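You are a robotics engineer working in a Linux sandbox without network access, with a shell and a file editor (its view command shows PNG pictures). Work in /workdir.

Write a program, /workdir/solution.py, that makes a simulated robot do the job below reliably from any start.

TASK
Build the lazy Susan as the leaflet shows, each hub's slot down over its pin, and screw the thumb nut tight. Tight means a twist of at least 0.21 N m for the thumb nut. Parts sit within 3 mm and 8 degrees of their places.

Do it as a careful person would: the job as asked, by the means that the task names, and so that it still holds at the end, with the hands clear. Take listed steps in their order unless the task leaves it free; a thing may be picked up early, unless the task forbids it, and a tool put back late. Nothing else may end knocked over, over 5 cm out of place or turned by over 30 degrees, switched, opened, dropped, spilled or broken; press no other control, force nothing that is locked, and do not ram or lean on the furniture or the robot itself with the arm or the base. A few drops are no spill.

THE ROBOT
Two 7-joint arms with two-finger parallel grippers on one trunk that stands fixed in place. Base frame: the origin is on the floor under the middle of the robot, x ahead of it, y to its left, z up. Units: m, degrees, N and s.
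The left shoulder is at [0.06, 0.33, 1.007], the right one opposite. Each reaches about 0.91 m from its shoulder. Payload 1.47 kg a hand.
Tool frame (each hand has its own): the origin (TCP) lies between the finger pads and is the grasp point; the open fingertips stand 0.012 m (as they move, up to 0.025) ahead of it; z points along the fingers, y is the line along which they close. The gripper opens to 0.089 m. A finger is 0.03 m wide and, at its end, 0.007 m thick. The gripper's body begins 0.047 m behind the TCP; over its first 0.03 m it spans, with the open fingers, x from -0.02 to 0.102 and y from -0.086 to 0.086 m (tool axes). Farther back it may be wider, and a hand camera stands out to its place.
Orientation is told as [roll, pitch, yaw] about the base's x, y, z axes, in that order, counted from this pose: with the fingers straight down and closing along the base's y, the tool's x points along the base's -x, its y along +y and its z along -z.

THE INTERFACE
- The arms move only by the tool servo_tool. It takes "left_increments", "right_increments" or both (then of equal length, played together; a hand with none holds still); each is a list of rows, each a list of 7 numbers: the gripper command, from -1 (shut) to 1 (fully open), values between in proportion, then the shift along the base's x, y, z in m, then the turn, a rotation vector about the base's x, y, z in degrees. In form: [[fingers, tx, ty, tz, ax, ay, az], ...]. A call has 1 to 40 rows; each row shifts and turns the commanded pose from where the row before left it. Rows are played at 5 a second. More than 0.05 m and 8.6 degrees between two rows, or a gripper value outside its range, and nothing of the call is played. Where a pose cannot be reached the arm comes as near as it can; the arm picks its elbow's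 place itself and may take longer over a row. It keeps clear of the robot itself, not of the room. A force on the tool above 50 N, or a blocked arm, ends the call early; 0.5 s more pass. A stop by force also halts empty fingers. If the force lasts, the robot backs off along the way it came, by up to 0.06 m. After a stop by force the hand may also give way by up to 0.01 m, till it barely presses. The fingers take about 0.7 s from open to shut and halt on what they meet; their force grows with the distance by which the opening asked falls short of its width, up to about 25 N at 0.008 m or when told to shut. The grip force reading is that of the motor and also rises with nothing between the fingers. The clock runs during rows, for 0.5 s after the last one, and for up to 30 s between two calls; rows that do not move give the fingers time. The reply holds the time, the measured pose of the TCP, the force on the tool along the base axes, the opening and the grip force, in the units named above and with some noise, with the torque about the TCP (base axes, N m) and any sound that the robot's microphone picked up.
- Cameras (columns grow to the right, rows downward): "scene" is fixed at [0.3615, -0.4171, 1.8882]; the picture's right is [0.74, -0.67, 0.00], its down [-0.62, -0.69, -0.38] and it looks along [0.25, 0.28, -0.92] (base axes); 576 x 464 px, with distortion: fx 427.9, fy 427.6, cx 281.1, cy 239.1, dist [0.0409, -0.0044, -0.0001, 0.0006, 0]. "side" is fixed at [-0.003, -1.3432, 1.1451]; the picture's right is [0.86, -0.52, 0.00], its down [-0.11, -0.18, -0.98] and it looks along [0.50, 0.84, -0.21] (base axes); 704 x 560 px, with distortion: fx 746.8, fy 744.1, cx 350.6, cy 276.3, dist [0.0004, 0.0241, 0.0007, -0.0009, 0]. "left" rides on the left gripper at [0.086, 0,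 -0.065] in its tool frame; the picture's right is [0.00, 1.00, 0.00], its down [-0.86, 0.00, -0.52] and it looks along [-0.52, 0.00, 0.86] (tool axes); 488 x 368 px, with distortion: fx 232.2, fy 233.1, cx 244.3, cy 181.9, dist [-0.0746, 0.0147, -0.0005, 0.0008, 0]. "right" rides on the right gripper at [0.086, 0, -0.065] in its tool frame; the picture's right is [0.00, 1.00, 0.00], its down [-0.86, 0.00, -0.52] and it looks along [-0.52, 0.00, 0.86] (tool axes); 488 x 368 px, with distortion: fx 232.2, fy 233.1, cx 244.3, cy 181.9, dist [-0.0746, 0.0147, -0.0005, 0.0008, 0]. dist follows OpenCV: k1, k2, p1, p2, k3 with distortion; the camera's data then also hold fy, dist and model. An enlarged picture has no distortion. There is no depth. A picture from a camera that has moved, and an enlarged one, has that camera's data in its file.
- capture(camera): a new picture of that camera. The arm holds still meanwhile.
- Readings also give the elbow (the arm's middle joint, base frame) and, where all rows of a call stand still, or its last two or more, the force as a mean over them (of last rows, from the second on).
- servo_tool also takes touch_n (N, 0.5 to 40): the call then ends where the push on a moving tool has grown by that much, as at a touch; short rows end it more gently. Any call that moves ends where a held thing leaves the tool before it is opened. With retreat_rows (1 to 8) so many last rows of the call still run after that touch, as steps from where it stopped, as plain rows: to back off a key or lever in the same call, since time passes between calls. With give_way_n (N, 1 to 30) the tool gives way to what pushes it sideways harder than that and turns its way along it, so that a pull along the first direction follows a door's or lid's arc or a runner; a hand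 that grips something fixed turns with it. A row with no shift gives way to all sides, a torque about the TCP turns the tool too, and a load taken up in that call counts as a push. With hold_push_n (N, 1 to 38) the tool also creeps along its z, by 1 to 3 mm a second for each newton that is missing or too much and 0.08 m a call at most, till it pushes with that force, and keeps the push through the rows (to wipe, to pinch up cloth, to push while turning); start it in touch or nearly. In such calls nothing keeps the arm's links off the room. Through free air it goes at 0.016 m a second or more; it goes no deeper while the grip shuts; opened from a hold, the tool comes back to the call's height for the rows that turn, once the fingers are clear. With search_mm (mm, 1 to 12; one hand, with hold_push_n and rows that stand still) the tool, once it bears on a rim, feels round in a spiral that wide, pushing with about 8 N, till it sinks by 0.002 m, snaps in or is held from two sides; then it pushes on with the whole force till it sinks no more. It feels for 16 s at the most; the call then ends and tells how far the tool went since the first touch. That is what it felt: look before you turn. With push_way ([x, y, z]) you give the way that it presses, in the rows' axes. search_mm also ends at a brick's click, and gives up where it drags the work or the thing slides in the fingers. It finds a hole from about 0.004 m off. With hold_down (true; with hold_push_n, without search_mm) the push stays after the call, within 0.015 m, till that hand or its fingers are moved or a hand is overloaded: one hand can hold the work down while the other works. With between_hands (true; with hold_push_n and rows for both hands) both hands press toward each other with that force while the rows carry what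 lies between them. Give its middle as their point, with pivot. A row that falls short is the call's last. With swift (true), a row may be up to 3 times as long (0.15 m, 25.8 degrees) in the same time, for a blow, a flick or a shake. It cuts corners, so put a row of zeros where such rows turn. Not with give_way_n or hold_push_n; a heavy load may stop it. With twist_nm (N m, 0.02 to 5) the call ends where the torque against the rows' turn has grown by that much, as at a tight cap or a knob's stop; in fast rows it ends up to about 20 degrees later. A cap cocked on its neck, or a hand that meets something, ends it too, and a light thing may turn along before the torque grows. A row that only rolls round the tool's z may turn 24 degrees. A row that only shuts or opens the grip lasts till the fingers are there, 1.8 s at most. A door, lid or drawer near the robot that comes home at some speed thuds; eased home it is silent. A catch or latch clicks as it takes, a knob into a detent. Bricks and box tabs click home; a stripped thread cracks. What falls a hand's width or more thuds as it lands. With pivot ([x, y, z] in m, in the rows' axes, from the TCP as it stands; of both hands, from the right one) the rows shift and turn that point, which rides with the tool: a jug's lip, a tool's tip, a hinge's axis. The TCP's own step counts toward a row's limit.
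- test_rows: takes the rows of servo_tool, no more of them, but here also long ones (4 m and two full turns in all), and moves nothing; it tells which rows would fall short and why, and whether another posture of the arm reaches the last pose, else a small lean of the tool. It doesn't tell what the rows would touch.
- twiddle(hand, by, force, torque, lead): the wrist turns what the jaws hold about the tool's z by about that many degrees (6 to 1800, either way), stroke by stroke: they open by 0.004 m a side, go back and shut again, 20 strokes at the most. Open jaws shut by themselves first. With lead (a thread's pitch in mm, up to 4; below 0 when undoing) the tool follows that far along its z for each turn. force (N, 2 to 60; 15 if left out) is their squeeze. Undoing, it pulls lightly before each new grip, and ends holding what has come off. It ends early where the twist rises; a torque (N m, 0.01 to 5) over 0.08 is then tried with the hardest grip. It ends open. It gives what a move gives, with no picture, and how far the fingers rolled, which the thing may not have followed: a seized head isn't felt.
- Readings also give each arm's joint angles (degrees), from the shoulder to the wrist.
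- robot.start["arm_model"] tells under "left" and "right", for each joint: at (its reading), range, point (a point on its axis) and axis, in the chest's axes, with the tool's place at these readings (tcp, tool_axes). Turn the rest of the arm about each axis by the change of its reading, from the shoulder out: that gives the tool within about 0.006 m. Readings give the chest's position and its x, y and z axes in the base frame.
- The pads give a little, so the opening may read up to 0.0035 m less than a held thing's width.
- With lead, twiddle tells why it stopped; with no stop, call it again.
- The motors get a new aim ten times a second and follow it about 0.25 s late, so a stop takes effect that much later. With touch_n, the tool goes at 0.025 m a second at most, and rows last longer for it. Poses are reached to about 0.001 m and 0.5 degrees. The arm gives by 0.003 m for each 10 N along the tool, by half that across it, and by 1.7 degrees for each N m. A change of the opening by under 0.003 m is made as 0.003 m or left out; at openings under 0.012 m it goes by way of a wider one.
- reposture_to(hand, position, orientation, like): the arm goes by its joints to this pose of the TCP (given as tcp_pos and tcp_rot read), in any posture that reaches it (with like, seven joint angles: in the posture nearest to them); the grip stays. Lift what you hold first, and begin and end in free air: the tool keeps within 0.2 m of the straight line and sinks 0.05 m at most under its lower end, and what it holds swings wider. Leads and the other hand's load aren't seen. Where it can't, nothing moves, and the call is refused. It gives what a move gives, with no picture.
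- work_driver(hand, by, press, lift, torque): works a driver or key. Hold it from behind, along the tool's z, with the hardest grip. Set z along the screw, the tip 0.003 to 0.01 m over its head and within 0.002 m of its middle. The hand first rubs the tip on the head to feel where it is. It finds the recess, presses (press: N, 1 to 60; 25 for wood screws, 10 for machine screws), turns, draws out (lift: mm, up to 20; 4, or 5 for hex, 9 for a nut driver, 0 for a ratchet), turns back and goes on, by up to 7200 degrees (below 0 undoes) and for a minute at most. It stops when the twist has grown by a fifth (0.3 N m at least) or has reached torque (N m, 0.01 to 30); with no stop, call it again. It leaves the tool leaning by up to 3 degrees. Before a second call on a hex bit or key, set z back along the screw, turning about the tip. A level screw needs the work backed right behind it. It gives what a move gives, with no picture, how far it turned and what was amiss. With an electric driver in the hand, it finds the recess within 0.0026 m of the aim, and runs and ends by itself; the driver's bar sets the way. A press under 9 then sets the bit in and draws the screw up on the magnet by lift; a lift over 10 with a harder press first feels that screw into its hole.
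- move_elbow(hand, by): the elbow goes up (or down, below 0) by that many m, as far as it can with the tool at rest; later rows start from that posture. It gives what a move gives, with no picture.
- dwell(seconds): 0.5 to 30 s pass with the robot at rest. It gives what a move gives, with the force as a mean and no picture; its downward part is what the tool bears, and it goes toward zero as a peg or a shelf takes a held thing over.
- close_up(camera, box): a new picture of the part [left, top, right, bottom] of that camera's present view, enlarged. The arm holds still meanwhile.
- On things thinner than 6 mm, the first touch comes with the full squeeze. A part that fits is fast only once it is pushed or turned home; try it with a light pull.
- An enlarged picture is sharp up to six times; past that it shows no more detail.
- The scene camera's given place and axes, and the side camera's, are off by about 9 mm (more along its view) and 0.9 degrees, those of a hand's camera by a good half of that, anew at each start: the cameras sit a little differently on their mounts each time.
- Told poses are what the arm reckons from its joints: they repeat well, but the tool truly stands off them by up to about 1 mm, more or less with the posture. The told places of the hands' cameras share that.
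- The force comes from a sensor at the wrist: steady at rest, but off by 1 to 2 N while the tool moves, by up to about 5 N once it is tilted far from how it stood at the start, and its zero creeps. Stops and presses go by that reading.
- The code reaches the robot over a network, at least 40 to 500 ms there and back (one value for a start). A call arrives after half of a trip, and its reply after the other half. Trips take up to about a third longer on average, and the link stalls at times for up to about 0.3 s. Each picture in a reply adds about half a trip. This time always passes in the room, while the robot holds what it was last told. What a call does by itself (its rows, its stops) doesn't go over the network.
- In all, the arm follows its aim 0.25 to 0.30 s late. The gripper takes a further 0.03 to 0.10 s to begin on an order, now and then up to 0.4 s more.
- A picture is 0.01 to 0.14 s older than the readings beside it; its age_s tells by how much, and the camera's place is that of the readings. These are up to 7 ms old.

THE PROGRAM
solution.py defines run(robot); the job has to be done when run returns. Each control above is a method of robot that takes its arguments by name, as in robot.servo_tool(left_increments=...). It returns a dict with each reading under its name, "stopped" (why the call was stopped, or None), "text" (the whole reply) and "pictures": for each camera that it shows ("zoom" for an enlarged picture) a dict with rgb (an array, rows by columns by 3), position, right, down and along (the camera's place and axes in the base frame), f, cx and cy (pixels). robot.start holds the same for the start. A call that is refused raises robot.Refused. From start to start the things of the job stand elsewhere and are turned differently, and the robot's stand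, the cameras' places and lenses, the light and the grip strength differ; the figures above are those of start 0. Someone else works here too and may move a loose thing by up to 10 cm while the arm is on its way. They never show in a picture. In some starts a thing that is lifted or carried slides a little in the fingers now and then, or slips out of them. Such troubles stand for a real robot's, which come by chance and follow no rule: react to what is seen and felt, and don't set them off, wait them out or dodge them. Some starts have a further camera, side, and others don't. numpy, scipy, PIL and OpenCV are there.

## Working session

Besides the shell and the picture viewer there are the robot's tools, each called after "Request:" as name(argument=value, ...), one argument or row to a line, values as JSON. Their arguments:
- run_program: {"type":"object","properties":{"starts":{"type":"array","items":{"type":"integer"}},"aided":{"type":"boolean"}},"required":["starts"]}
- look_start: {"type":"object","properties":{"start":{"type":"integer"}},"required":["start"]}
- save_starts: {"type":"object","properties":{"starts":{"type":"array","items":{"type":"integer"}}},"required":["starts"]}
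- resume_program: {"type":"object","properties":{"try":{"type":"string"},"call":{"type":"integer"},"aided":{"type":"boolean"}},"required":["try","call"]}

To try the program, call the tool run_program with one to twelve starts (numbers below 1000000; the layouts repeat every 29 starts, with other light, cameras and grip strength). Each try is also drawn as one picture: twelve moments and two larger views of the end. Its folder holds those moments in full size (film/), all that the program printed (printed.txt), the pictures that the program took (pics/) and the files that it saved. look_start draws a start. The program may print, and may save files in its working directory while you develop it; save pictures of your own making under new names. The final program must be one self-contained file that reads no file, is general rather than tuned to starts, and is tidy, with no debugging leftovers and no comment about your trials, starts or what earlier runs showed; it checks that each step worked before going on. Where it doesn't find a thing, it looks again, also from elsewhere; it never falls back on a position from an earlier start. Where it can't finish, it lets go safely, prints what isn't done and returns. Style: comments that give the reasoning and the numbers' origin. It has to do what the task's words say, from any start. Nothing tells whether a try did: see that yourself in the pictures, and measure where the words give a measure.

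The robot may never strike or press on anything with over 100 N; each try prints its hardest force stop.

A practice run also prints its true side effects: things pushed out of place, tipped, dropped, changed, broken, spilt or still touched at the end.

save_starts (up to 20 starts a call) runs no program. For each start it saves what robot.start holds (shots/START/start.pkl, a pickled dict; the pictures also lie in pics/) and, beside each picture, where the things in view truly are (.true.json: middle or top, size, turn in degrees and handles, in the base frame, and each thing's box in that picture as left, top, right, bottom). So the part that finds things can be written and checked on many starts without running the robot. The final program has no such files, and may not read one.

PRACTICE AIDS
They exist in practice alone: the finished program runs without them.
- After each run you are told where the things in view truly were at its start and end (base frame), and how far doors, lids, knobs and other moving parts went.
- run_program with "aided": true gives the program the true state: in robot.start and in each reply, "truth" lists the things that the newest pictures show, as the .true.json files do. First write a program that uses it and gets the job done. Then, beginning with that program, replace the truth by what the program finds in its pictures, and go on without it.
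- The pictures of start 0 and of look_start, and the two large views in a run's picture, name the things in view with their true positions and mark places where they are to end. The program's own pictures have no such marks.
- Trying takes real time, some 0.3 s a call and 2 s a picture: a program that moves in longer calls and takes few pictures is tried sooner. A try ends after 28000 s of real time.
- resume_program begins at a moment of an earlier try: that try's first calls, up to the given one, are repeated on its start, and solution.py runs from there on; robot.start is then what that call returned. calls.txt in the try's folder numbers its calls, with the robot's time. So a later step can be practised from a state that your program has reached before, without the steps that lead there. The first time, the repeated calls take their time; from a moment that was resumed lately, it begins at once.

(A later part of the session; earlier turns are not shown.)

```bash
cd /workdir; cat src/50_job.py
```

```text
# ---------------------------------------------------------------- the job

# The tool's axes in the pole's frame, and where the pole's axis passes between the pads.
POLE_GRIP, POLE_IN_TOOL = tool(68, 90), np.array([0, 0, 0.018])
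MIDDLE = np.array([0.75, -0.06, TABLE])   # of the room that the work takes up
TIGHT = 0.21        # N m, from the task
WRIST_LEVEL = 18    # with the right hand's fingers down, its last joint reads 0 at this azimuth of the camera


class Job:
    def __init__(self, robot):
        self.left, self.right = self.hands = Hand(robot, "left"), Hand(robot, "right")
        self.bench = Bench()
        self.wanted = ["pole", "plate", "nut"] + ["pin", "hub", "ring", "shelf", "collar"] * 2
        # A step that went wrong goes on from what these tell.
        self.attempts = 0
        self.worker = self.right    # the hand that fetched the step's part
        self.taken = None           # that part, and the pose that it was taken in
        self.awkward = None         # where the usual grip failed
        self.lost_at = MIDDLE       # where a part last slipped
        self.on_pole = False        # whether the part has left the fingers on the pole
        self.pin_depth = None       # how deep the pin that is being fitted sticks in its hole
        self.pin_yaw = 0.0          # the way that the newest pin lies in its hole
        self.nut_turns = 0.0

    # ------------------------------------------------------------ moving about and looking

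    def other(self, hand):
        return self.left if hand is self.right else self.right

    def hand_for(self, place):
        """The hand on that side of the table, with the other one out of its way."""
        hand = self.left if place[1] > MIDDLE[1] + 0.04 else self.right
        self.park(self.other(hand))
        if hand.astray:
            self.park(hand)
        return hand

    def travel(self, hand, place, axes, point=ORIGIN, within=0.004):
        for corner in self.bench.route(hand, (place - axes @ point, axes)):
            if not hand.is_at(*corner):
                hand.go(*corner, within=within)

    def park(self, hand):
        """Out of the other hand's way, before its own shoulder, where there is room to right the arm."""
        if hand.sign * (hand.tcp[1] - hand.home[1]) < -0.02 or hand.tcp[2] < hand.home[2] - 0.02 or hand.astray:
            self.travel(hand, hand.home, hand.home_axes)
        if hand.astray:
            hand.reposture(*hand.pose, ELBOW_UP)

    def overlook(self, hand, place, turn=0, heights=(0.095, 0.15, 0.24)):
        """Bring a camera over a place, from as near to a side and as low as there is room for."""
        floor = at_height(place, self.bench.floor_under(place))
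        sides = hand.facing(place) + np.array(sorted(range(-40, 41, 20), key=lambda side: abs(side - turn)))
        poses = [(floor + up * UP - 0.085 * heading(side), tool(side)) for up in heights for side in sides]
        room = clearance(hand_shape(hand.order), poses, self.bench.blocks())
        for i in np.argsort(-np.minimum(room, 0.015), kind="stable"):
            if room[i] > 0.005 and hand.reaches(*poses[i]):
                return self.travel(hand, *poses[i])
        raise Mishap(f"no room to look at {np.round(place, 2)}")

    @property
    def side(self):
        """Each attempt looks from another side."""
        return (0, -20, 20, -40, 40)[self.attempts % 5]

    def scan(self, hand, sought=None):
        seen = self.bench.update(hand.look(), set(self.wanted), sought)
        self.bench.prune(self.wanted)
        return seen

    def survey(self):
        """Two pictures of each half of the table, with the fingers shut so that they hide little."""
        for hand, outer, inner in ((self.left, 0.38, 0.14), (self.right, -0.50, -0.26)):
            hand.reposture(np.array([0.52, outer, 0.89]), tool(0, 56), ELBOW_UP)
            hand.set_fingers(0)
            self.scan(hand)
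            hand.go(np.array([0.52, inner, 0.89]), tool(-10 * hand.sign, 56))
            view = hand.look()
            self.bench.see_base(view)
            self.bench.update(view, set(self.wanted))
        self.bench.prune(self.wanted)

    def search(self, kind, found):
        """Look at one part of the table and of the trays after another, from where a thing was lost
        outward, till found() is true."""
        places = [np.array([x, y, TABLE]) for x in (0.6, 0.8) for y in (-0.52, -0.3, -0.1, 0.12, 0.36)]
        places += [at_height(f.centre + 0.07 * heading(a), f.high) for f in self.bench.floors() if f.low > TABLE for a in (120, -120)]
        for place in [self.lost_at] + sorted(places, key=lambda p: apart(p, self.lost_at)):
            if found():
                return
            hand = self.hand_for(place)
            hand.order = 0
            with suppress(Mishap):
                self.overlook(hand, place, self.side, (0.15, 0.2, 0.26))
                self.scan(hand, kind)

    def find_base(self):
        """The base is loose, so after a mishap it may be elsewhere, with the pole if that stands in it."""
        for hand in self.hands:
            self.park(self.other(hand))
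            hand.order = 0
            self.travel(hand, np.array([0.52, MIDDLE[1] + 0.2 * hand.sign, 0.89]), tool(self.side / 2 - 20 * hand.sign, 56))
            if self.bench.see_base(hand.look()):
                return
        if self.bench.socket is None:
            raise Mishap("the base is not to be seen")

    def overreach(self, socket):
        """How far a place of the base lies outside the zone in which both arms can do their work at the pole."""
        left, right = (apart(socket, hand.arm.shoulder) for hand in self.hands)
        return max(left - 0.866, right - 0.79, 0.68 - right, abs(socket[1] + 0.1) - 0.06)

    def slide_base_back(self):
        """Slide a base that has been pushed out of that zone back by its socket, no farther than needed."""
        bench, start = self.bench, self.bench.socket
        board = np.mgrid[-1:1:12j, -1:1:12j, 0:1].reshape(3, -1).T * BASE_HALF + (BASE_TOP - SOCKET_TOP - 0.005) * UP
        blocks = [*bench.rests, *map(block_of, bench.things)]

        def cost(goal):
            room = clearance(board, [(place, yawed(bench.yaw)) for place in np.linspace(start, goal, 5)[1:]], blocks).min()
            return apart(start, goal) - 10 * min(room, 0.008)

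        goal = min((p for p in start + np.mgrid[-0.15:0.16:0.01, -0.15:0.16:0.01, 0:1].reshape(3, -1).T if self.overreach(p) < -0.01), key=cost)
        hand = self.left if start[1] > 0 else self.right
        self.park(self.other(hand))
        # The pads take the socket's upper 15 mm, with their middles at its widest.
        point = low_corner(2 * SOCKET_R) + tool(0).T @ [-0.008, 0, 0.015]
        hand.order = 2 * SOCKET_R + 0.03
        self.travel(hand, start + 0.02 * UP - 0.05 * heading(hand.facing(start)), tool(hand.facing(start)), point)
        socket, bench.yaw, share = locate_base(hand.look(), start, bench.yaw)
        if share < 0.6 or hand.feel(socket, 4, point, 0.005) > 0.003:
            hand.shift(0.03 * UP)
            raise Mishap("the base is not where it was seen")
        hand.grasp("base", socket, np.eye(3), 2 * SOCKET_R)
        short = hand.feel(goal, 15, point, 0.005)
        hand.release(0.03)
        bench.socket = at_height(hand.at(point), SOCKET_TOP)
        self.leave(hand)
        bench.socket, bench.yaw, _ = locate_base(hand.look(), bench.socket, bench.yaw)
        self.park(hand)
        if short > 0.01:
            raise Mishap("the base does not slide")

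    def calibrate(self, hand):
        """Three pictures of the socket from different sides tell how the hand's camera truly sits."""
        if self.attempts or self.bench.socket is None:
            self.find_base()
        self.park(self.other(hand))
        views = []
        for turn, offset, opening in ((0, (-0.07, 0, 0.04), 0.05), (-14, (-0.06, 0.04, 0.11), FULL_OPENING), (12, (-0.1, -0.04, 0.05), 0.02)):
            towards = hand.facing(self.bench.socket) + turn
            hand.order = opening
            self.travel(hand, self.bench.socket + yawed(towards) @ np.multiply(offset, [1, hand.sign, 1]), tool(towards))
            views.append(hand.look())
        mount, socket, yaw, share = calibrate_on_base(views, self.bench.socket, self.bench.yaw)
        if share < 0.7:
            raise Mishap("the base is not where it was seen")
        hand.mount, self.bench.socket, self.bench.yaw = mount, socket, yaw

    # ------------------------------------------------------------ fetching

    def choose(self, kind):
        """A thing that has come down on another one goes first, else the one nearest to the pole, since
        the shelves will overhang it. Returns the hand for it, too."""
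        bench, count = self.bench, self.wanted.count(kind)
        self.search(kind, lambda: len(bench.all(kind)) >= count)
        likeliest = sorted(bench.all(kind), key=lambda t: -t.score)[:count]
        if not likeliest:
            raise Mishap(f"no {kind} is to be seen")
        thing = min(likeliest, key=lambda t: (-bench.floor_under(t.place), apart(t.place, bench.socket)))
        # A pin is taken along its length, so what counts is the side where the wrist will be.
        wrist = thing.place - 0.25 * heading(wrap(thing.yaw, 180)) * (kind == "pin" and abs(wrap(thing.yaw, 180)) < 50)
        self.worker = self.hand_for(self.right.home if kind == "pole" else wrist)
        return self.worker, thing

    def confirm(self, hand, thing):
        """Look at a thing from a hand's width away, which also brings the map of its surroundings up to date."""
        hand.order = {"pole": 0, "pin": 0.02}.get(thing.kind, 0.06)
        self.overlook(hand, thing.place, self.side)
        self.bench.forget(thing)
        for seen in self.scan(hand, thing.kind):
            if seen.kind == thing.kind and apart(seen.place, thing.place) < (0.08 if thing.kind == "pole" else 0.04):
                return seen
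        raise Mishap(f"the {thing.kind} is not where it was seen")

    def roomiest(self, thing, opening, place, options):
        """Of grips (tool axes, the tool's point that goes to place, cost in degrees), the one that best
        keeps clear of other things, and the room that it has."""
        shape, blocks = hand_shape(opening), self.bench.blocks_round(thing)
        room = np.min([clearance(shape, [(place + up * UP - axes @ point, axes) for axes, point, _ in options], blocks)
                       for up in (0, 0.015)], 0)
        # Up to 8 mm of room, each mm is worth 10 degrees of a less handy grip.
        best = np.argmax(1e4 * np.minimum(room, 0.008) - [cost for _, _, cost in options])
        return options[best][0], options[best][1], room[best]

    def take(self, hand, thing, place, axes, width, lift):
        hand.grasp(thing.kind, place, axes, width)
        self.bench.forget(thing)
        self.taken, self.awkward = (thing, hand.pose), None
        hand.shift(lift * UP, step=0.012)

    def is_awkward(self, thing):
        return self.awkward is not None and apart(self.awkward, thing.place) < 0.015

    def fetch_round(self, hand, thing):
        """Take a round part by its sides with the pads' low corners, which leaves its bore open to view."""
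        kind, part = thing.kind, ROUND[thing.kind]
        thing = self.confirm(hand, thing)
        view = hand.look(thing.place + part.height * UP, 0.04)
        foot, _ = locate_lying(view, kind, thing.place)
        axes, towards = np.eye(3), hand.facing(foot)
        turns = [(turn, abs(turn)) for turn in range(-40, 41, 5)]
        upside_down = kind == "hub" and shows_notch_on_top(view, foot)
        if kind == "hub" and not upside_down and not self.is_awkward(thing):
            slot, score = locate_notch(view, foot)
            if score < 0.15:
                raise Mishap("the hub's slot is not to be seen")
            axes = yawed(slot)
            # The turn from the slot to the tool is kept at the pole, where the slot must lie along the pin.
            at_pole = hand.facing(self.bench.socket)
            turns = [(wrap(slot + at_pole + there - self.pin_yaw - towards, 180), there) for there in range(-21, 22, 3)]
            turns = [(here, max(abs(here), 2 * abs(there))) for here, there in turns]
        # The part's middle lies 1.5 mm behind the corner, so that the pads take it at its widest.
        point = low_corner(2 * part.radius) - tool(0).T @ [0.0015, 0, part.grip]
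        hand.order = 2 * part.radius + 0.016
        grip, _, room = self.roomiest(thing, hand.order, foot, [(tool(towards + turn), point, cost) for turn, cost in turns])
        if kind != "shelf" and (room < 0 or self.is_awkward(thing) or not hand.reaches(foot - grip @ point, grip)):
            self.lay_in_the_open(hand, thing, foot, axes)
            raise Mishap(f"the {kind} lay awkwardly")
        self.awkward = foot
        self.travel(hand, foot + (part.height + 0.018) * UP, grip, point)
        foot, share = locate_lying(hand.look(foot + part.height * UP, 0.04), kind, foot)
        if share < 0.6:
            raise Mishap(f"the {kind} is not where it was seen")
        hand.go(foot + (part.height + 0.005) * UP, grip, point)
        if hand.feel(foot, 3, point, 0.004) > 0.003:
            hand.shift(0.04 * UP)
            raise Mishap(f"the fingers met something beside the {kind}")
        self.take(hand, thing, foot, axes, 2 * part.radius, 0.045)
        if upside_down:
            self.turn_over(hand, thing)
            raise Mishap("the hub lay upside down")

    def turn_over(self, hand, thing):
        """Two quarter turns about the line between the pads. Between them the part stands on its rim,
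        and the fingers stay round it so that it cannot roll away. With the fingers tipped back, the
        arm reaches only 0.55 m and the camera hangs low, 0.11 m beyond them."""
        part, goal = ROUND[thing.kind], self.bench.free_place(hand, 0.59, 0.11)
        before, after = tool(hand.facing(goal)), tool(hand.facing(goal), -30)
        middle = hand.load.place + part.height / 2 * hand.load.axes[:, 2]
        self.travel(hand, goal + 0.05 * UP, before, middle)
        hand.go(goal + 0.05 * UP, after, middle)
        hand.feel(goal + (part.radius - 0.005) * UP, 3, middle)
        hand.release(0.008)
        # Taken here, both the part on its rim and the part laid flat leave the pads clear of the table.
        place, middle = hand.at(middle), np.array([0.004, 0, fingertip(2 * part.radius) - 0.005])
        hand.go(place + 0.001 * UP, before, middle, 0.01)
        hand.grasp(thing.kind, place, np.eye(3), 2 * part.radius)
        hand.shift(0.02 * UP)
        hand.go(goal + 0.05 * UP, after, middle)
        hand.feel(goal, 3, middle)
        hand.release()
        self.bench.enter([thing._replace(place=goal)])
        hand.shift(0.05 * UP)
        hand.go(goal + 0.1 * UP, before)

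    def lay_in_the_open(self, hand, thing, place, axes):
        """Take a small part from above, and lay it where and how the usual grip can take it.
< truncated lines 272-524 >
...2])

    def hover(self, hand, towards, point):
        """Go to where the camera sees the pole's top past a held part. The wrist is nearly straight up there,
        and a hand that arrives from the side may twist it round, which costs 10 cm of reach. So the hand
        arrives pointing away from its shoulder, by way of its home if need be, and only then turns."""
        def pose(towards):
            return self.bench.top + (STUD_LENGTH + 0.014) * UP - 0.07 * heading(towards) - tool(towards) @ point, tool(towards)

        straight = pose(hand.facing(self.bench.top))
        way = self.bench.route(hand, straight)
        joints = hand.arm.follow(hand.joints, [p for a, b in zip([hand.pose] + way, way) for p in line(a, b)])
        if joints is None or abs(joints[6]) > 55:
            self.travel(hand, hand.home, hand.home_axes)
            hand.lift_elbow()
        # With the upper arm nearly upright as well, the tool wanders by a centimetre, which does no harm here.
        self.travel(hand, *straight, within=0.015)
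        if not hand.is_at(*pose(towards), within=0.015):
            hand.go(*pose(towards), within=0.015)

    def bring_over(self, hand, towards):
        """Hold the part upright 5 mm over the stud's tip."""
        kind = hand.load.kind
        self.hover(hand, towards, hand.load.place)
        view = hand.look(hand.held()[0] + ROUND[kind].height * UP, 0.04)
        foot, axes, share = locate_held(view, kind, *hand.held())
        if share < 0.55:
            raise Mishap(f"the {kind} has shifted too far in the fingers")
        hand.saw_held(foot, axes)
        if kind != "shelf":
            self.see_top(hand, bare=kind != "nut")
        upright = swing(hand.held()[1][:, 2], UP) @ hand.axes
        hand.go(self.bench.top + (STUD_LENGTH + 0.012) * UP, upright, hand.load.place)
        hand.aim(self.bench.top + (STUD_LENGTH + 0.005) * UP, upright, hand.load.place)

    def on_axis(self, z):
        """The point of the leaning pole's axis at a height."""
        socket, top = self.bench.socket, self.bench.top
        return socket + (top - socket) * (z - socket[2]) / (top[2] - socket[2])

    def leave(self, hand):
        hand.shift(0.03 * UP - 0.06 * heading(azimuth(hand.axes[:, 2])))

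    def lower(self, hand, seat):
        """Lead the held part down till it bears on something. Tells whether the pole is in its bore."""
        kind, top = hand.load.kind, self.bench.top[2]
        rim = top + STUD_LENGTH * (kind == "plate")
        for _ in range(4):
            entering = hand.held()[0][2] > top - 0.015
            if not entering or hand.feel(self.on_axis(max(seat - 0.004, top - 0.02)), 4, hand.load.place) < 0.004:
                if hand.held()[0][2] > seat + 0.004:
                    hand.feel(self.on_axis(seat - 0.004), 6, hand.load.place, 0.005)
            z = hand.held()[0][2]
            if z > rim - 0.004:
                return False
            # A part may have slid some mm in the pads unseen, and a hub may ride on its pin.
            if z < seat + (0.015 if kind == "hub" else 0.008):
                break
            # It has tipped in the pads and jams; a pull would draw the pole out of its socket. Rocked by
            # twice its play, it turns in the pads till it lies against one side, whichever way it was.
            play = min(np.degrees(0.001 / min(rim - z, ROUND[kind].height)), 8)
            middle = hand.load.place + min(rim - z, ROUND[kind].height) / 2 * hand.load.axes[:, 2]
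            for tip in (2 * play, -play):
                hand.go(hand.at(middle), about(hand.axes[:, 1], tip) @ hand.axes, middle)
            hand.saw_held(hand.at(middle) - (hand.at(middle)[2] - z) * UP, swing(hand.held()[1][:, 2], UP) @ hand.held()[1])
        return True

    def put_on(self, kind, seat):
        """Fetch a part, lead it down the pole to its seat (a height) and let go."""
        if self.attempts and not self.bench.has_shelf:
            self.find_base()
        hand, thing = self.choose(kind)
        towards = hand.facing(self.bench.socket)
        if kind == "shelf":
            # A shelf hides the pole from the camera above it, so the look comes first.
            hand.order = 0.05
            self.hover(hand, towards, low_corner(0.05))
            self.see_top(hand, bare=True)
        self.fetch_round(hand, thing)
        if kind == "hub":
            towards += wrap(self.pin_yaw - azimuth(tool(towards) @ hand.load.axes[:, 0]), 180)
        self.lead_down(hand, seat, towards)

    def lead_down(self, hand, seat, towards):
        for _ in range(3):
            self.bring_over(hand, towards)
            if self.lower(hand, seat):
                self.on_pole = True
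                return hand.release()
            self.lift_off(hand)
        raise Mishap(f"the {hand.load.kind} does not go over the pole")

    def lift_off(self, hand):
        self.on_pole = False
        hand.go(self.on_axis(self.bench.top[2] + STUD_LENGTH + 0.014), None, hand.load.place, 0.015)

    def feel_foot(self, hand, kind, seat):
        """How far over its seat a part on the pole is: the fingers straddle the pole, 2.5 mm from it,
        and come down on the part's top. That holds however it lay in the fingers."""
        part, point = ROUND[kind], low_corner(0.024)
        top = seat + part.height
        if hand.order < 2 * part.radius:
            hand.set_fingers(2 * part.radius + 0.016)
        hand.go(self.on_axis(max(top + 0.012, hand.at(point)[2] + part.height)), None, point)
        hand.set_fingers(0.024)
        hand.feel(self.on_axis(top - 0.006), 3, point, 0.005)
        return hand.at(point)[2] - top

    def reseat(self, hand, kind, seat, over):
        """Take a part again that has come to rest too high: on the pole's top, or a hub on its pin."""
        part = ROUND[kind]
        hand.set_fingers(2 * part.radius + 0.016)
        hand.go(self.on_axis(seat + over + part.height / 2), None, low_corner(2 * part.radius), 0.01)
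        hand.grasp(kind, self.on_axis(seat + over), np.eye(3), 2 * part.radius)
        if seat + over > self.bench.top[2] - 0.004:
            self.lift_off(hand)
            return self.lead_down(hand, seat, azimuth(hand.axes[:, 2]))
        for turn in (7, -14, 21, -28, 35, -42) if kind == "hub" else (0,):
            hand.go(self.on_axis(seat + over + 0.002), yawed(turn) @ hand.axes, hand.load.place)
            if hand.feel(self.on_axis(seat - 0.004), 6, hand.load.place, 0.002) < 0.007:
                break
        hand.release()

    def slide_on(self, kind, seat):
        if not self.on_pole:
            self.put_on(kind, seat)
        hand = self.worker
        over = self.feel_foot(hand, kind, seat)
        if over > 0.003:
            self.reseat(hand, kind, seat, over)
            over = self.feel_foot(hand, kind, seat)
        if over > 0.003:
            hand.shift(0.005 * UP)
            raise Mishap(f"the {kind} stands {1000 * over:.0f} mm over its seat")
        self.leave(hand)
        if over < -0.0035:
            self.on_pole = False
            raise Mishap(f"the {kind} is not on the pole")
        radius, height = (TRAY_R, TRAY_HEIGHT) if kind == "shelf" else (ROUND[kind].radius, ROUND[kind].height)
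        self.bench.stack.append(drum(ORIGIN, radius, seat, seat + height))
        self.wanted.remove(kind)

    # ------------------------------------------------------------ the thumb nut

    def turn_about(self, hand, place, point, start, end, pitch, settle):
        steps = np.linspace(start, end, int(abs(end - start) / 8) + 2)[1:]
        hand.play([(place - tool(a, pitch) @ point, tool(a, pitch)) for a in steps], settle)

    def stroke_range(self, hand, place, point, pitch, most):
        """The azimuths between which the hand can swing about the nut with its elbow well bent."""
        middle, ends = hand.facing(place), []
        for way in (1, -1):
            joints, end = ELBOW_UP, middle
            for towards in middle + way * np.arange(0, most + 1, 5):
                joints = hand.arm.solve(place - tool(towards, pitch) @ point, tool(towards, pitch), joints)
                if joints is None or joints[3] < 50:
                    break
                end = towards
            ends.append(end)
        return ends

    def start_nut(self):
        """Set the nut on the stud and give it its first turn in the same grip, so that the thread takes it."""
        hand, thing = self.choose("nut")
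        self.fetch_round(hand, thing)
        start, end = self.stroke_range(hand, self.bench.top + STUD_LENGTH * UP, hand.load.place, 60, 25)
        self.bring_over(hand, start)
        tip = self.bench.top + STUD_LENGTH * UP
        if not 0.002 < hand.feel(tip - 0.007 * UP, 2, hand.load.place, 0.001) < 0.012:
            hand.shift(0.02 * UP)
            raise Mishap("the nut does not meet the stud")
        # With the wrist nearly straight, the elbow swings twice as far as the hand. Done fast, that
        # jolts the pole, and the pins slide in their holes.
        foot, turned = hand.held()[0] - 0.0008 * UP, yawed(end - start) @ hand.axes
        hand.play(line(hand.pose, (foot - turned @ hand.load.place, turned), hand.load.place, turn=1.5))
        self.on_pole, self.nut_turns = True, 0.0
        hand.release()

    def tighten_nut(self):
        """Stroke by stroke, with the fingers nearly level so that the nut lies well between the pads."""
        hand, pitch = self.right, 82
        if self.bench.over_pole(self.worker.at(low_corner(0))):
            self.leave(self.worker)
        self.park(self.left)
        if hand.astray:
            self.park(hand)
        foot = self.bench.top + (STUD_LENGTH - 0.001) * UP
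        point = np.array([-0.015, 0, 0.012]) - tool(0, pitch).T @ (0.008 * UP)
        start, end = self.stroke_range(hand, foot, point, pitch, 45)
        hand.order = 0.044
        self.travel(hand, foot - 0.04 * heading(start), tool(start, pitch), point)
        hand.go(foot, None, point, 0.01)
        seated, twists = self.bench.top[2] + ROUND["plate"].height, []
        while self.nut_turns < 12:
            place = at_height(foot, max(foot[2] - PITCH * self.nut_turns, seated))
            self.turn_about(hand, place, point, azimuth(hand.axes[:, 2]), start, pitch, 3)
            idle = hand.moment[2]
            try:
                hand.grasp("nut", place, np.eye(3), 2 * ROUND["nut"].radius)
            except Mishap:
                # It may have fallen off, unless the thread already holds it.
                self.on_pole, self.lost_at = self.nut_turns > 1.5, foot
                self.leave(hand)
                raise
            # The twist rises within 5 degrees and is read well only at rest: short steps for the last turn.
            stops = np.linspace(start, end, 2 if self.nut_turns < 5.4 else round((start - end) / 13) + 1)
            for a, b in zip(stops, stops[1:]):
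                # A dip of 1 mm presses with some 5 N. A pull would unload the base, which then turns along.
                self.turn_about(hand, hand.at(point) - 0.001 * (a == start) * UP, point, a, b, pitch, 4)
                if hand.moment[2] - idle > TIGHT + 0.09:
                    break
            self.nut_turns += (start - b) / 360
            # The sensor's zero changes with the posture, so the twist is what goes when the fingers open.
            loaded = hand.moment[2]
            hand.release(0.012)
            twists.append(loaded - hand.moment[2])
            # It is read to 0.015 N m. Weak fingers slip early; then the mean of three strokes has to do.
            if twists[-1] > TIGHT + 0.05 or sum(twists[-3:]) / 3 > TIGHT + 0.015:
                self.leave(hand)
                # The stud stands 8.8 mm out of the plate, which is 7 turns less the thread's lead-in.
                if self.nut_turns < 4.5:
                    raise Unfinished("the thumb nut binds before it is down")
                print(f"The thumb nut took {twists[-1]:.2f} N m.")
                return
        raise Unfinished("the thumb nut does not come tight")

    def fit_nut(self):
        if not self.on_pole:
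            self.start_nut()
        self.tighten_nut()

    # ------------------------------------------------------------ the whole

    def steps(self):
        yield "look over the table", self.survey
        for hand in (self.right, self.left):
            yield f"check the {hand.side} camera", partial(self.calibrate, hand)
        yield "stand the pole in the base", self.stand_pole
        for tier, height in zip(("lower", "upper"), HOLE_HEIGHTS):
            yield f"fit the {tier} pin", partial(self.fit_pin, height)
            seat = SOCKET_TOP + height - HUB_DROP
            for kind in ("hub", "ring", "shelf", "collar"):
                yield f"fit the {tier} {kind}", partial(self.slide_on, kind, seat)
                seat += ROUND[kind].height
        yield "fit the pivot plate", partial(self.slide_on, "plate", SOCKET_TOP + POLE_LENGTH)
        yield "screw the thumb nut tight", self.fit_nut

    def empty_hands(self):
        """What is on the pole or in it already is let go there; anything else is put back."""
        for hand in self.hands:
            if not hand.load:
                continue
            place, _ = hand.held()
            if self.pin_depth or self.bench.over_pole(place) and place[2] < self.bench.top[2] + STUD_LENGTH:
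                self.on_pole = True
                hand.release()
            else:
                self.put_back(hand)

    def attempt(self, name, step):
        self.on_pole = False
        for self.attempts in range(10):
            try:
                self.empty_hands()
                return step()
            except (Mishap, ValueError) as mishap:  # the latter from a fit that breaks down
                print(f"{name}: {mishap}")
                if isinstance(mishap, Slipped):
                    self.lost_at, self.on_pole = mishap.place, self.bench.over_pole(mishap.place)
        raise Unfinished("ten attempts failed")

    def withdraw(self):
        """End with the hands empty and clear. A load that cannot be put back is set down where it is."""
        with suppress(Mishap):
            self.empty_hands()
        for hand in self.hands:
            if hand.load:
                hand.feel(at_height(hand.tcp, TABLE), 3, step=0.005)
                hand.release()
                self.leave(hand)
            self.park(hand)


def run(robot):
    job = Job(robot)
    steps = list(job.steps())
    try:
        while steps:
            job.attempt(*steps[0])
            steps.pop(0)
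        print("The lazy Susan is built.")
    except Exception as trouble:    # whatever it is, the hands still have to let go
        print(f"Stopped: {trouble}. Not done: {', '.join(name for name, _ in steps)}.")
    try:
        job.withdraw()
    except (Mishap, robot.Refused) as trouble:
        print(f"The hands are not parked: {trouble}")
```

```bash
cd /workdir; sed -n 270,526p src/50_job.py
```

```text
    def lay_in_the_open(self, hand, thing, place, axes):
        """Take a small part from above, and lay it where and how the usual grip can take it.
        axes have x along a pin or a hub's slot."""
        is_pin = thing.kind == "pin"
        towards, low = hand.facing(place), place + (-0.004 if is_pin else 0.002) * UP

        def seed(grip):
            return towards, 30, 0, 100, 0, 30, wrap(towards - azimuth(grip[:, 0]))

        # A pin that lies along a wall is taken by its ends.
        ways = [(2 * PIN_R, (0, 180)), (2 * PIN_HALF, (90, 270))] if is_pin else [(2 * ROUND[thing.kind].radius, range(0, 360, 15))]
        for width, turns in ways:
            options = []
            for pitch, turn in product((0, 30, 45), turns):
                grip, corner = axes @ tool(turn, pitch), low_corner(width)
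                if abs(seed(grip)[6]) < 130 and hand.reaches(place + 0.04 * UP - grip @ corner, grip, seed(grip)):
                    options += [(grip, corner * [x, 1, 1], pitch + abs(seed(grip)[6]) / 4 + 20 * abs(x))
                                for x in ([1] if pitch else [0, 0.7, -0.7])]
            if options:
                grip, point, room = self.roomiest(thing, width + 0.013, low, options)
                if room > -0.001:
                    break
        else:
            raise Mishap(f"the fingers cannot get at the {thing.kind}")
        hand.order = width + 0.013
        self.travel(hand, hand.home, hand.axes)
        hand.reposture(hand.home + 0.02 * UP, grip, seed(grip))
        self.travel(hand, low + 0.035 * UP, grip, point)
        hand.feel(low, 3, point)
        self.take(hand, thing, place, axes, width, 0.04)
        goal = self.bench.free_place(hand, 0.71) + PIN_R * is_pin * UP
        skew = wrap(azimuth(grip[:, 0]) - azimuth(axes[:, 0]))
        level = yawed(hand.facing(goal) + wrap(skew, 180) - skew)
        self.travel(hand, goal + 0.02 * UP, level @ hand.load.axes.T, hand.load.place)
        hand.feel(goal - 0.015 * UP, 3, hand.load.place)
        hand.release(0.012)
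        self.bench.enter([thing._replace(place=goal, yaw=azimuth(level[:, 0]))])
        hand.shift(0.1 * UP)
        self.travel(hand, hand.home, hand.axes)
        hand.reposture(hand.home, hand.home_axes, ELBOW_UP)

    def put_back(self, hand):
        """Set what the hand holds down where it came from."""
        thing, (tcp, axes) = self.taken
        self.travel(hand, tcp + 0.03 * UP, axes)
        hand.feel(tcp - 0.005 * UP, 3)
        hand.release(0.012)
        hand.shift(0.045 * UP)
        self.bench.enter([thing])

    # ------------------------------------------------------------ the pole

    def fetch_pole(self):
        """Take the pole by its middle from above, with the camera towards its stud."""
        hand, thing = self.choose("pole")
        thing = self.confirm(hand, thing)
        # Tang and stud look much alike from above, so both ways round are fitted in full.
        view = hand.look(thing.place, 0.125)
        middle, yaw, scores = max((locate_lying_pole(view, thing.place, thing.yaw + end, 0.012) for end in (0, 180)),
                                  key=lambda fit: fit[2][1:].sum())
        if scores.min() < 0.3:
            raise Mishap("the pole's ends are not to be told")
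        axes = lying_axes(np.radians(yaw)) @ POLE_GRIP
        hand.order = 0.034
        hand.shift(0.08 * UP)
        hand.reposture(middle + 0.15 * UP, axes, (20, 30, 0, 100, 0, 50, wrap(WRIST_LEVEL - yaw)))
        hand.go(middle - 0.05 * axes[:, 2], axes, POLE_IN_TOOL)
        middle, yaw, scores = locate_lying_pole(hand.look(), middle, yaw, 0.005)
        if scores[:2].min() < 0.3:
            raise Mishap("the pole is not where it was seen")
        lying = lying_axes(np.radians(yaw))
        axes = lying @ POLE_GRIP
        hand.go(middle - 0.03 * axes[:, 2], axes, POLE_IN_TOOL)
        if hand.feel(middle, 4, POLE_IN_TOOL, 0.005) > 0.003:
            hand.shift(-0.05 * axes[:, 2])
            raise Mishap("the fingers met something beside the pole")
        self.take(hand, thing, middle - POLE_LENGTH / 2 * lying[:, 2], lying, 2 * POLE_R, 0.03)
        self.bench.rests.append(Block(middle, yaw, (0.09, 0.016), 0, TABLE, POLE_ON_REST + 0.002))
        return hand, yaw

    def stand_pole(self):
        """The right hand holds the pole over the socket, and the left one looks at both from two sides."""
        if self.attempts:
            self.find_base()
        if self.overreach(self.bench.socket) > 0:
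            self.slide_base_back()
        (hand, yaw), bench = self.fetch_pole(), self.bench
        # The stud is first swung to the left while the pole lies level, the way that the wrist has room for.
        hand.shift(0.17 * UP)
        for turn in [(80 - WRIST_LEVEL - wrap(yaw - WRIST_LEVEL)) / 2] * 2:
            hand.go(hand.tcp, yawed(turn) @ hand.axes)
        grip = yawed(bench.yaw) @ POLE_GRIP
        hand.go(bench.socket + [-0.06, 0, 0.2], grip, POLE_IN_TOOL)
        for height in (0.09, 0.015):
            hand.go(bench.socket + (TANG_LENGTH + height) * UP, grip, hand.load.place)
        stations = [((-0.118, 0.02, 0.018), -28), ((-0.038, 0.125, 0.028), -42)]
        self.left.order = FULL_OPENING
        for _ in range(4):
            views = []
            for offset, towards in stations:
                self.travel(self.left, bench.socket + offset, tool(towards, 64))
                views.append(self.left.look(bench.socket + 0.025 * UP, 0.042))
            stations.reverse()
            shoulder, axes, socket, yaw, share = locate_tang(views, *hand.held(), bench.socket, bench.yaw)
            if share < 0.5:
                raise Mishap("the tang and the socket are not to be seen")
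            # The left camera tells how they lie to each other; the hands' own reckonings differ by up to 2 mm.
            hand.saw_held(shoulder, axes)
            bench.socket, bench.yaw = socket, yaw
            tip = hand.load.place - TANG_LENGTH * hand.load.axes[:, 2]
            hand.aim(socket + 0.003 * UP, yawed(yaw) @ hand.load.axes.T, tip)
            if hand.feel(socket - (TANG_LENGTH + 0.003) * UP, 5, tip, 0.002) < 0.006:
                break
            hand.go(socket + 0.008 * UP, None, tip)
        else:
            raise Mishap("the tang does not enter the socket")
        hand.release(0.03)
        hand.shift(-0.05 * hand.axes[:, 2])
        bench.top = socket + POLE_LENGTH * UP
        bench.stack.append(drum(ORIGIN, 0.012, TABLE, bench.top[2] + STUD_LENGTH))
        self.wanted.remove("pole")
        hand.shift(np.array([-0.05, -0.1, 0.03]))
        hand.reposture(np.array([0.58, socket[1] - 0.2, 0.9]), tool(8), ELBOW_UP)

    # ------------------------------------------------------------ pins

    def fetch_pin(self, hand, thing):
        """Take a pin just behind its middle, which on its rest is between the two cradles."""
        thing = self.confirm(hand, thing)
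        views = [hand.look(thing.place, 0.04)]
        self.overlook(hand, thing.place, wrap(azimuth(hand.axes[:, 2]) - hand.facing(thing.place) + 40, 80))
        views.append(hand.look(thing.place, 0.04))
        middle, axes, share = locate_lying_pin(views, thing.place, hand.facing(thing.place) + wrap(thing.yaw - hand.facing(thing.place), 180))
        if share < 0.5:
            raise Mishap("the pin is not where it was seen")
        # In these axes x runs along the pin and z up.
        along = axes @ pin_axes(0, 0).T
        on_floor = middle[2] - self.bench.floor_under(middle) < 0.008
        point = low_corner(2 * PIN_R) + tool(0).T @ [0.003, 0, 0.0045]
        options = [(along @ about(heading(0), roll) @ tool(0), point, 3 * abs(roll)) for roll in ([0] if on_floor else range(-18, 19, 6))]
        hand.order = 0.017
        grip, _, room = self.roomiest(thing, hand.order, middle, options)
        if room < 0 or self.is_awkward(thing) or not hand.reaches(middle - grip @ point, grip):
            self.lay_in_the_open(hand, thing, middle, along)
            raise Mishap("the pin lay awkwardly")
        self.awkward = middle
        above = unit(np.cross(grip[:, 1], axes[:, 2]))
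        self.travel(hand, middle + 0.02 * above, grip, point)
        middle, seen, share = relocate_pin(hand.look(middle, 0.035), middle, axes)
        if share < 0.5:
            raise Mishap("the pin is not where it was seen")
        hand.aim(middle + 0.012 * above, seen @ axes.T @ grip, point)
        # Beside a pin that lies flat, the pads meet the floor 1.5 mm early.
        if hand.feel(middle, 3, point, 0.002) > 0.002 + 0.0015 * on_floor:
            hand.shift(0.02 * above)
            raise Mishap("the fingers met something beside the pin")
        self.take(hand, thing, middle, seen, 2 * PIN_R, 0.014)
        if not on_floor:
            self.bench.rests.append(block_of(thing))

    def watch_hole(self, hand, hole):
        """Bring a hand's camera to where it sees a hole from the side, past the other hand."""
        offset, towards = ((-0.038, 0.135, 0.018), -50) if hand is self.left else ((-0.078, -0.085, 0.014), 45)
        hand.order = FULL_OPENING
        self.travel(hand, hole + offset, tool(towards, 62))

    def start_pin(self, height):
        """Stick a pin 12 mm into its hole, which is as far as it stands out of the fingers."""
        if self.attempts and not self.bench.has_shelf:
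            self.find_base()
        hand, thing = self.choose("pin")
        self.fetch_pin(hand, thing)
        helper, hole, yaw = self.other(hand), self.bench.socket + height * UP, self.bench.yaw
        # The left arm points along the hole only with its hand rolled to the side.
        grip = about(heading(yaw), -50 if hand is self.left else 0) @ tool(yaw)
        tip = hand.load.place + PIN_HALF * hand.load.axes[:, 2]
        self.travel(hand, hole - (POLE_R + 0.015) * heading(yaw), grip, tip)
        self.watch_hole(helper, hole)
        for _ in range(8):
            between = (hole + hand.at(tip)) / 2
            hole, _, middle, axes, share = locate_pin_at_hole(hand.look(between, 0.035), helper.look(between, 0.035), hole, yaw, *hand.held())
            if share < 0.5:
                raise Mishap("the pin and its hole are not to be seen")
            hand.saw_held(middle, axes)
            tip = hand.load.place + PIN_HALF * hand.load.axes[:, 2]
            mouth = hole - POLE_R * heading(yaw)
            near = np.linalg.norm(hand.at(tip) - mouth) < 0.007
            hand.aim(mouth - 0.004 * heading(yaw), swing(axes[:, 2], heading(yaw)) @ hand.axes, tip)
            if near:
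                self.pin_depth = 0.011
                if hand.feel(mouth + 0.012 * heading(yaw), 4, tip, 0.002) < 0.004:
                    break
                self.pin_depth = None
                hand.go(mouth - 0.005 * heading(yaw), None, tip)
        else:
            raise Mishap("the pin does not enter its hole")
        hand.release(0.012)
        hand.shift(-0.04 * heading(yaw))

    def centre_pin(self, hole):
        """The right hand takes the pin by its tail, levels it and slides it till it stands out equally."""
        hand, yaw = self.right, self.bench.yaw
        if self.left.astray:
            self.park(self.left)
        self.watch_hole(self.left, hole)
        # The tail goes 9.5 mm between the pads, so high up that their upper corners stay off the pole.
        tail = np.array([0.006, 0, fingertip(2 * PIN_R)]) - 0.0095 * tool(0).T @ heading(0)
        for tolerance in (0.001, 0.001, 0.0013, 0.0018, 0.0022):
            hand.order = 0.05
            self.travel(hand, hole - 0.075 * heading(yaw), tool(yaw), tail)
            centre = hole + (self.pin_depth - 0.0345) * heading(yaw)
            lookers = [self.left] if self.pin_depth > PIN_THROUGH else [hand, self.left]
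            views = [h.look(centre, 0.04) for h in lookers]
            for depth in (self.pin_depth, 0.011, 0.021, 0.032, 0.042):
                seen, middle, axes, share = locate_pin_in_hole(views, hole, yaw, depth)
                if share >= 0.5:
                    break
            else:
                self.pin_depth, self.lost_at = None, hole
                raise Mishap("the pin is not to be seen in its hole")
            out = (middle - seen) @ heading(yaw)
            if abs(out) < tolerance:
                self.pin_depth, self.pin_yaw = None, azimuth(axes[:, 2])
                return
            if hand in lookers:
                hole = seen
            # Shutting swings the pin square to the pads.
            hanging = pin_axes(np.radians(yaw), np.arcsin(axes[2, 2]))
            middle = at_height(hole + out * heading(yaw), hole[2] + middle[2] - seen[2])
            end, grip = middle - PIN_HALF * hanging[:, 2], swing(heading(yaw), hanging[:, 2]) @ tool(yaw)
            hand.order = 0.02
            hand.go(end - 0.006 * heading(yaw), grip, tail)
            hand.aim(end, grip, tail)
            hand.grasp("pin", middle, hanging, 2 * PIN_R)
            hand.aim(at_height(middle, hole[2] - 0.0002), tool(yaw), hand.load.place)
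            short = hand.feel(hole, 4, hand.load.place, 0.002)
            self.pin_depth = PIN_HALF + POLE_R + np.sign(out) * short
            hand.release(0.012)
            hand.shift(-0.02 * heading(yaw))
        raise Mishap("the pin does not slide home")

    def fit_pin(self, height):
        if self.pin_depth is None:
            self.start_pin(height)
        self.centre_pin(self.bench.socket + height * UP)
        self.wanted.remove("pin")

    # ------------------------------------------------------------ parts that go over the pole

    def see_top(self, hand, bare):
        """The pole leans in its socket as the last touch left it, by up to 8 mm at its top."""
        top, share = locate_pole_top(hand.look(self.bench.top + 0.008 * UP, 0.04), self.bench.top, bare)
        if share < 0.55:
            raise Mishap("the pole's top is not where it was seen")
        self.bench.top = at_height(top, self.bench.top[2])

    def hover(self, hand, towards, point):
```

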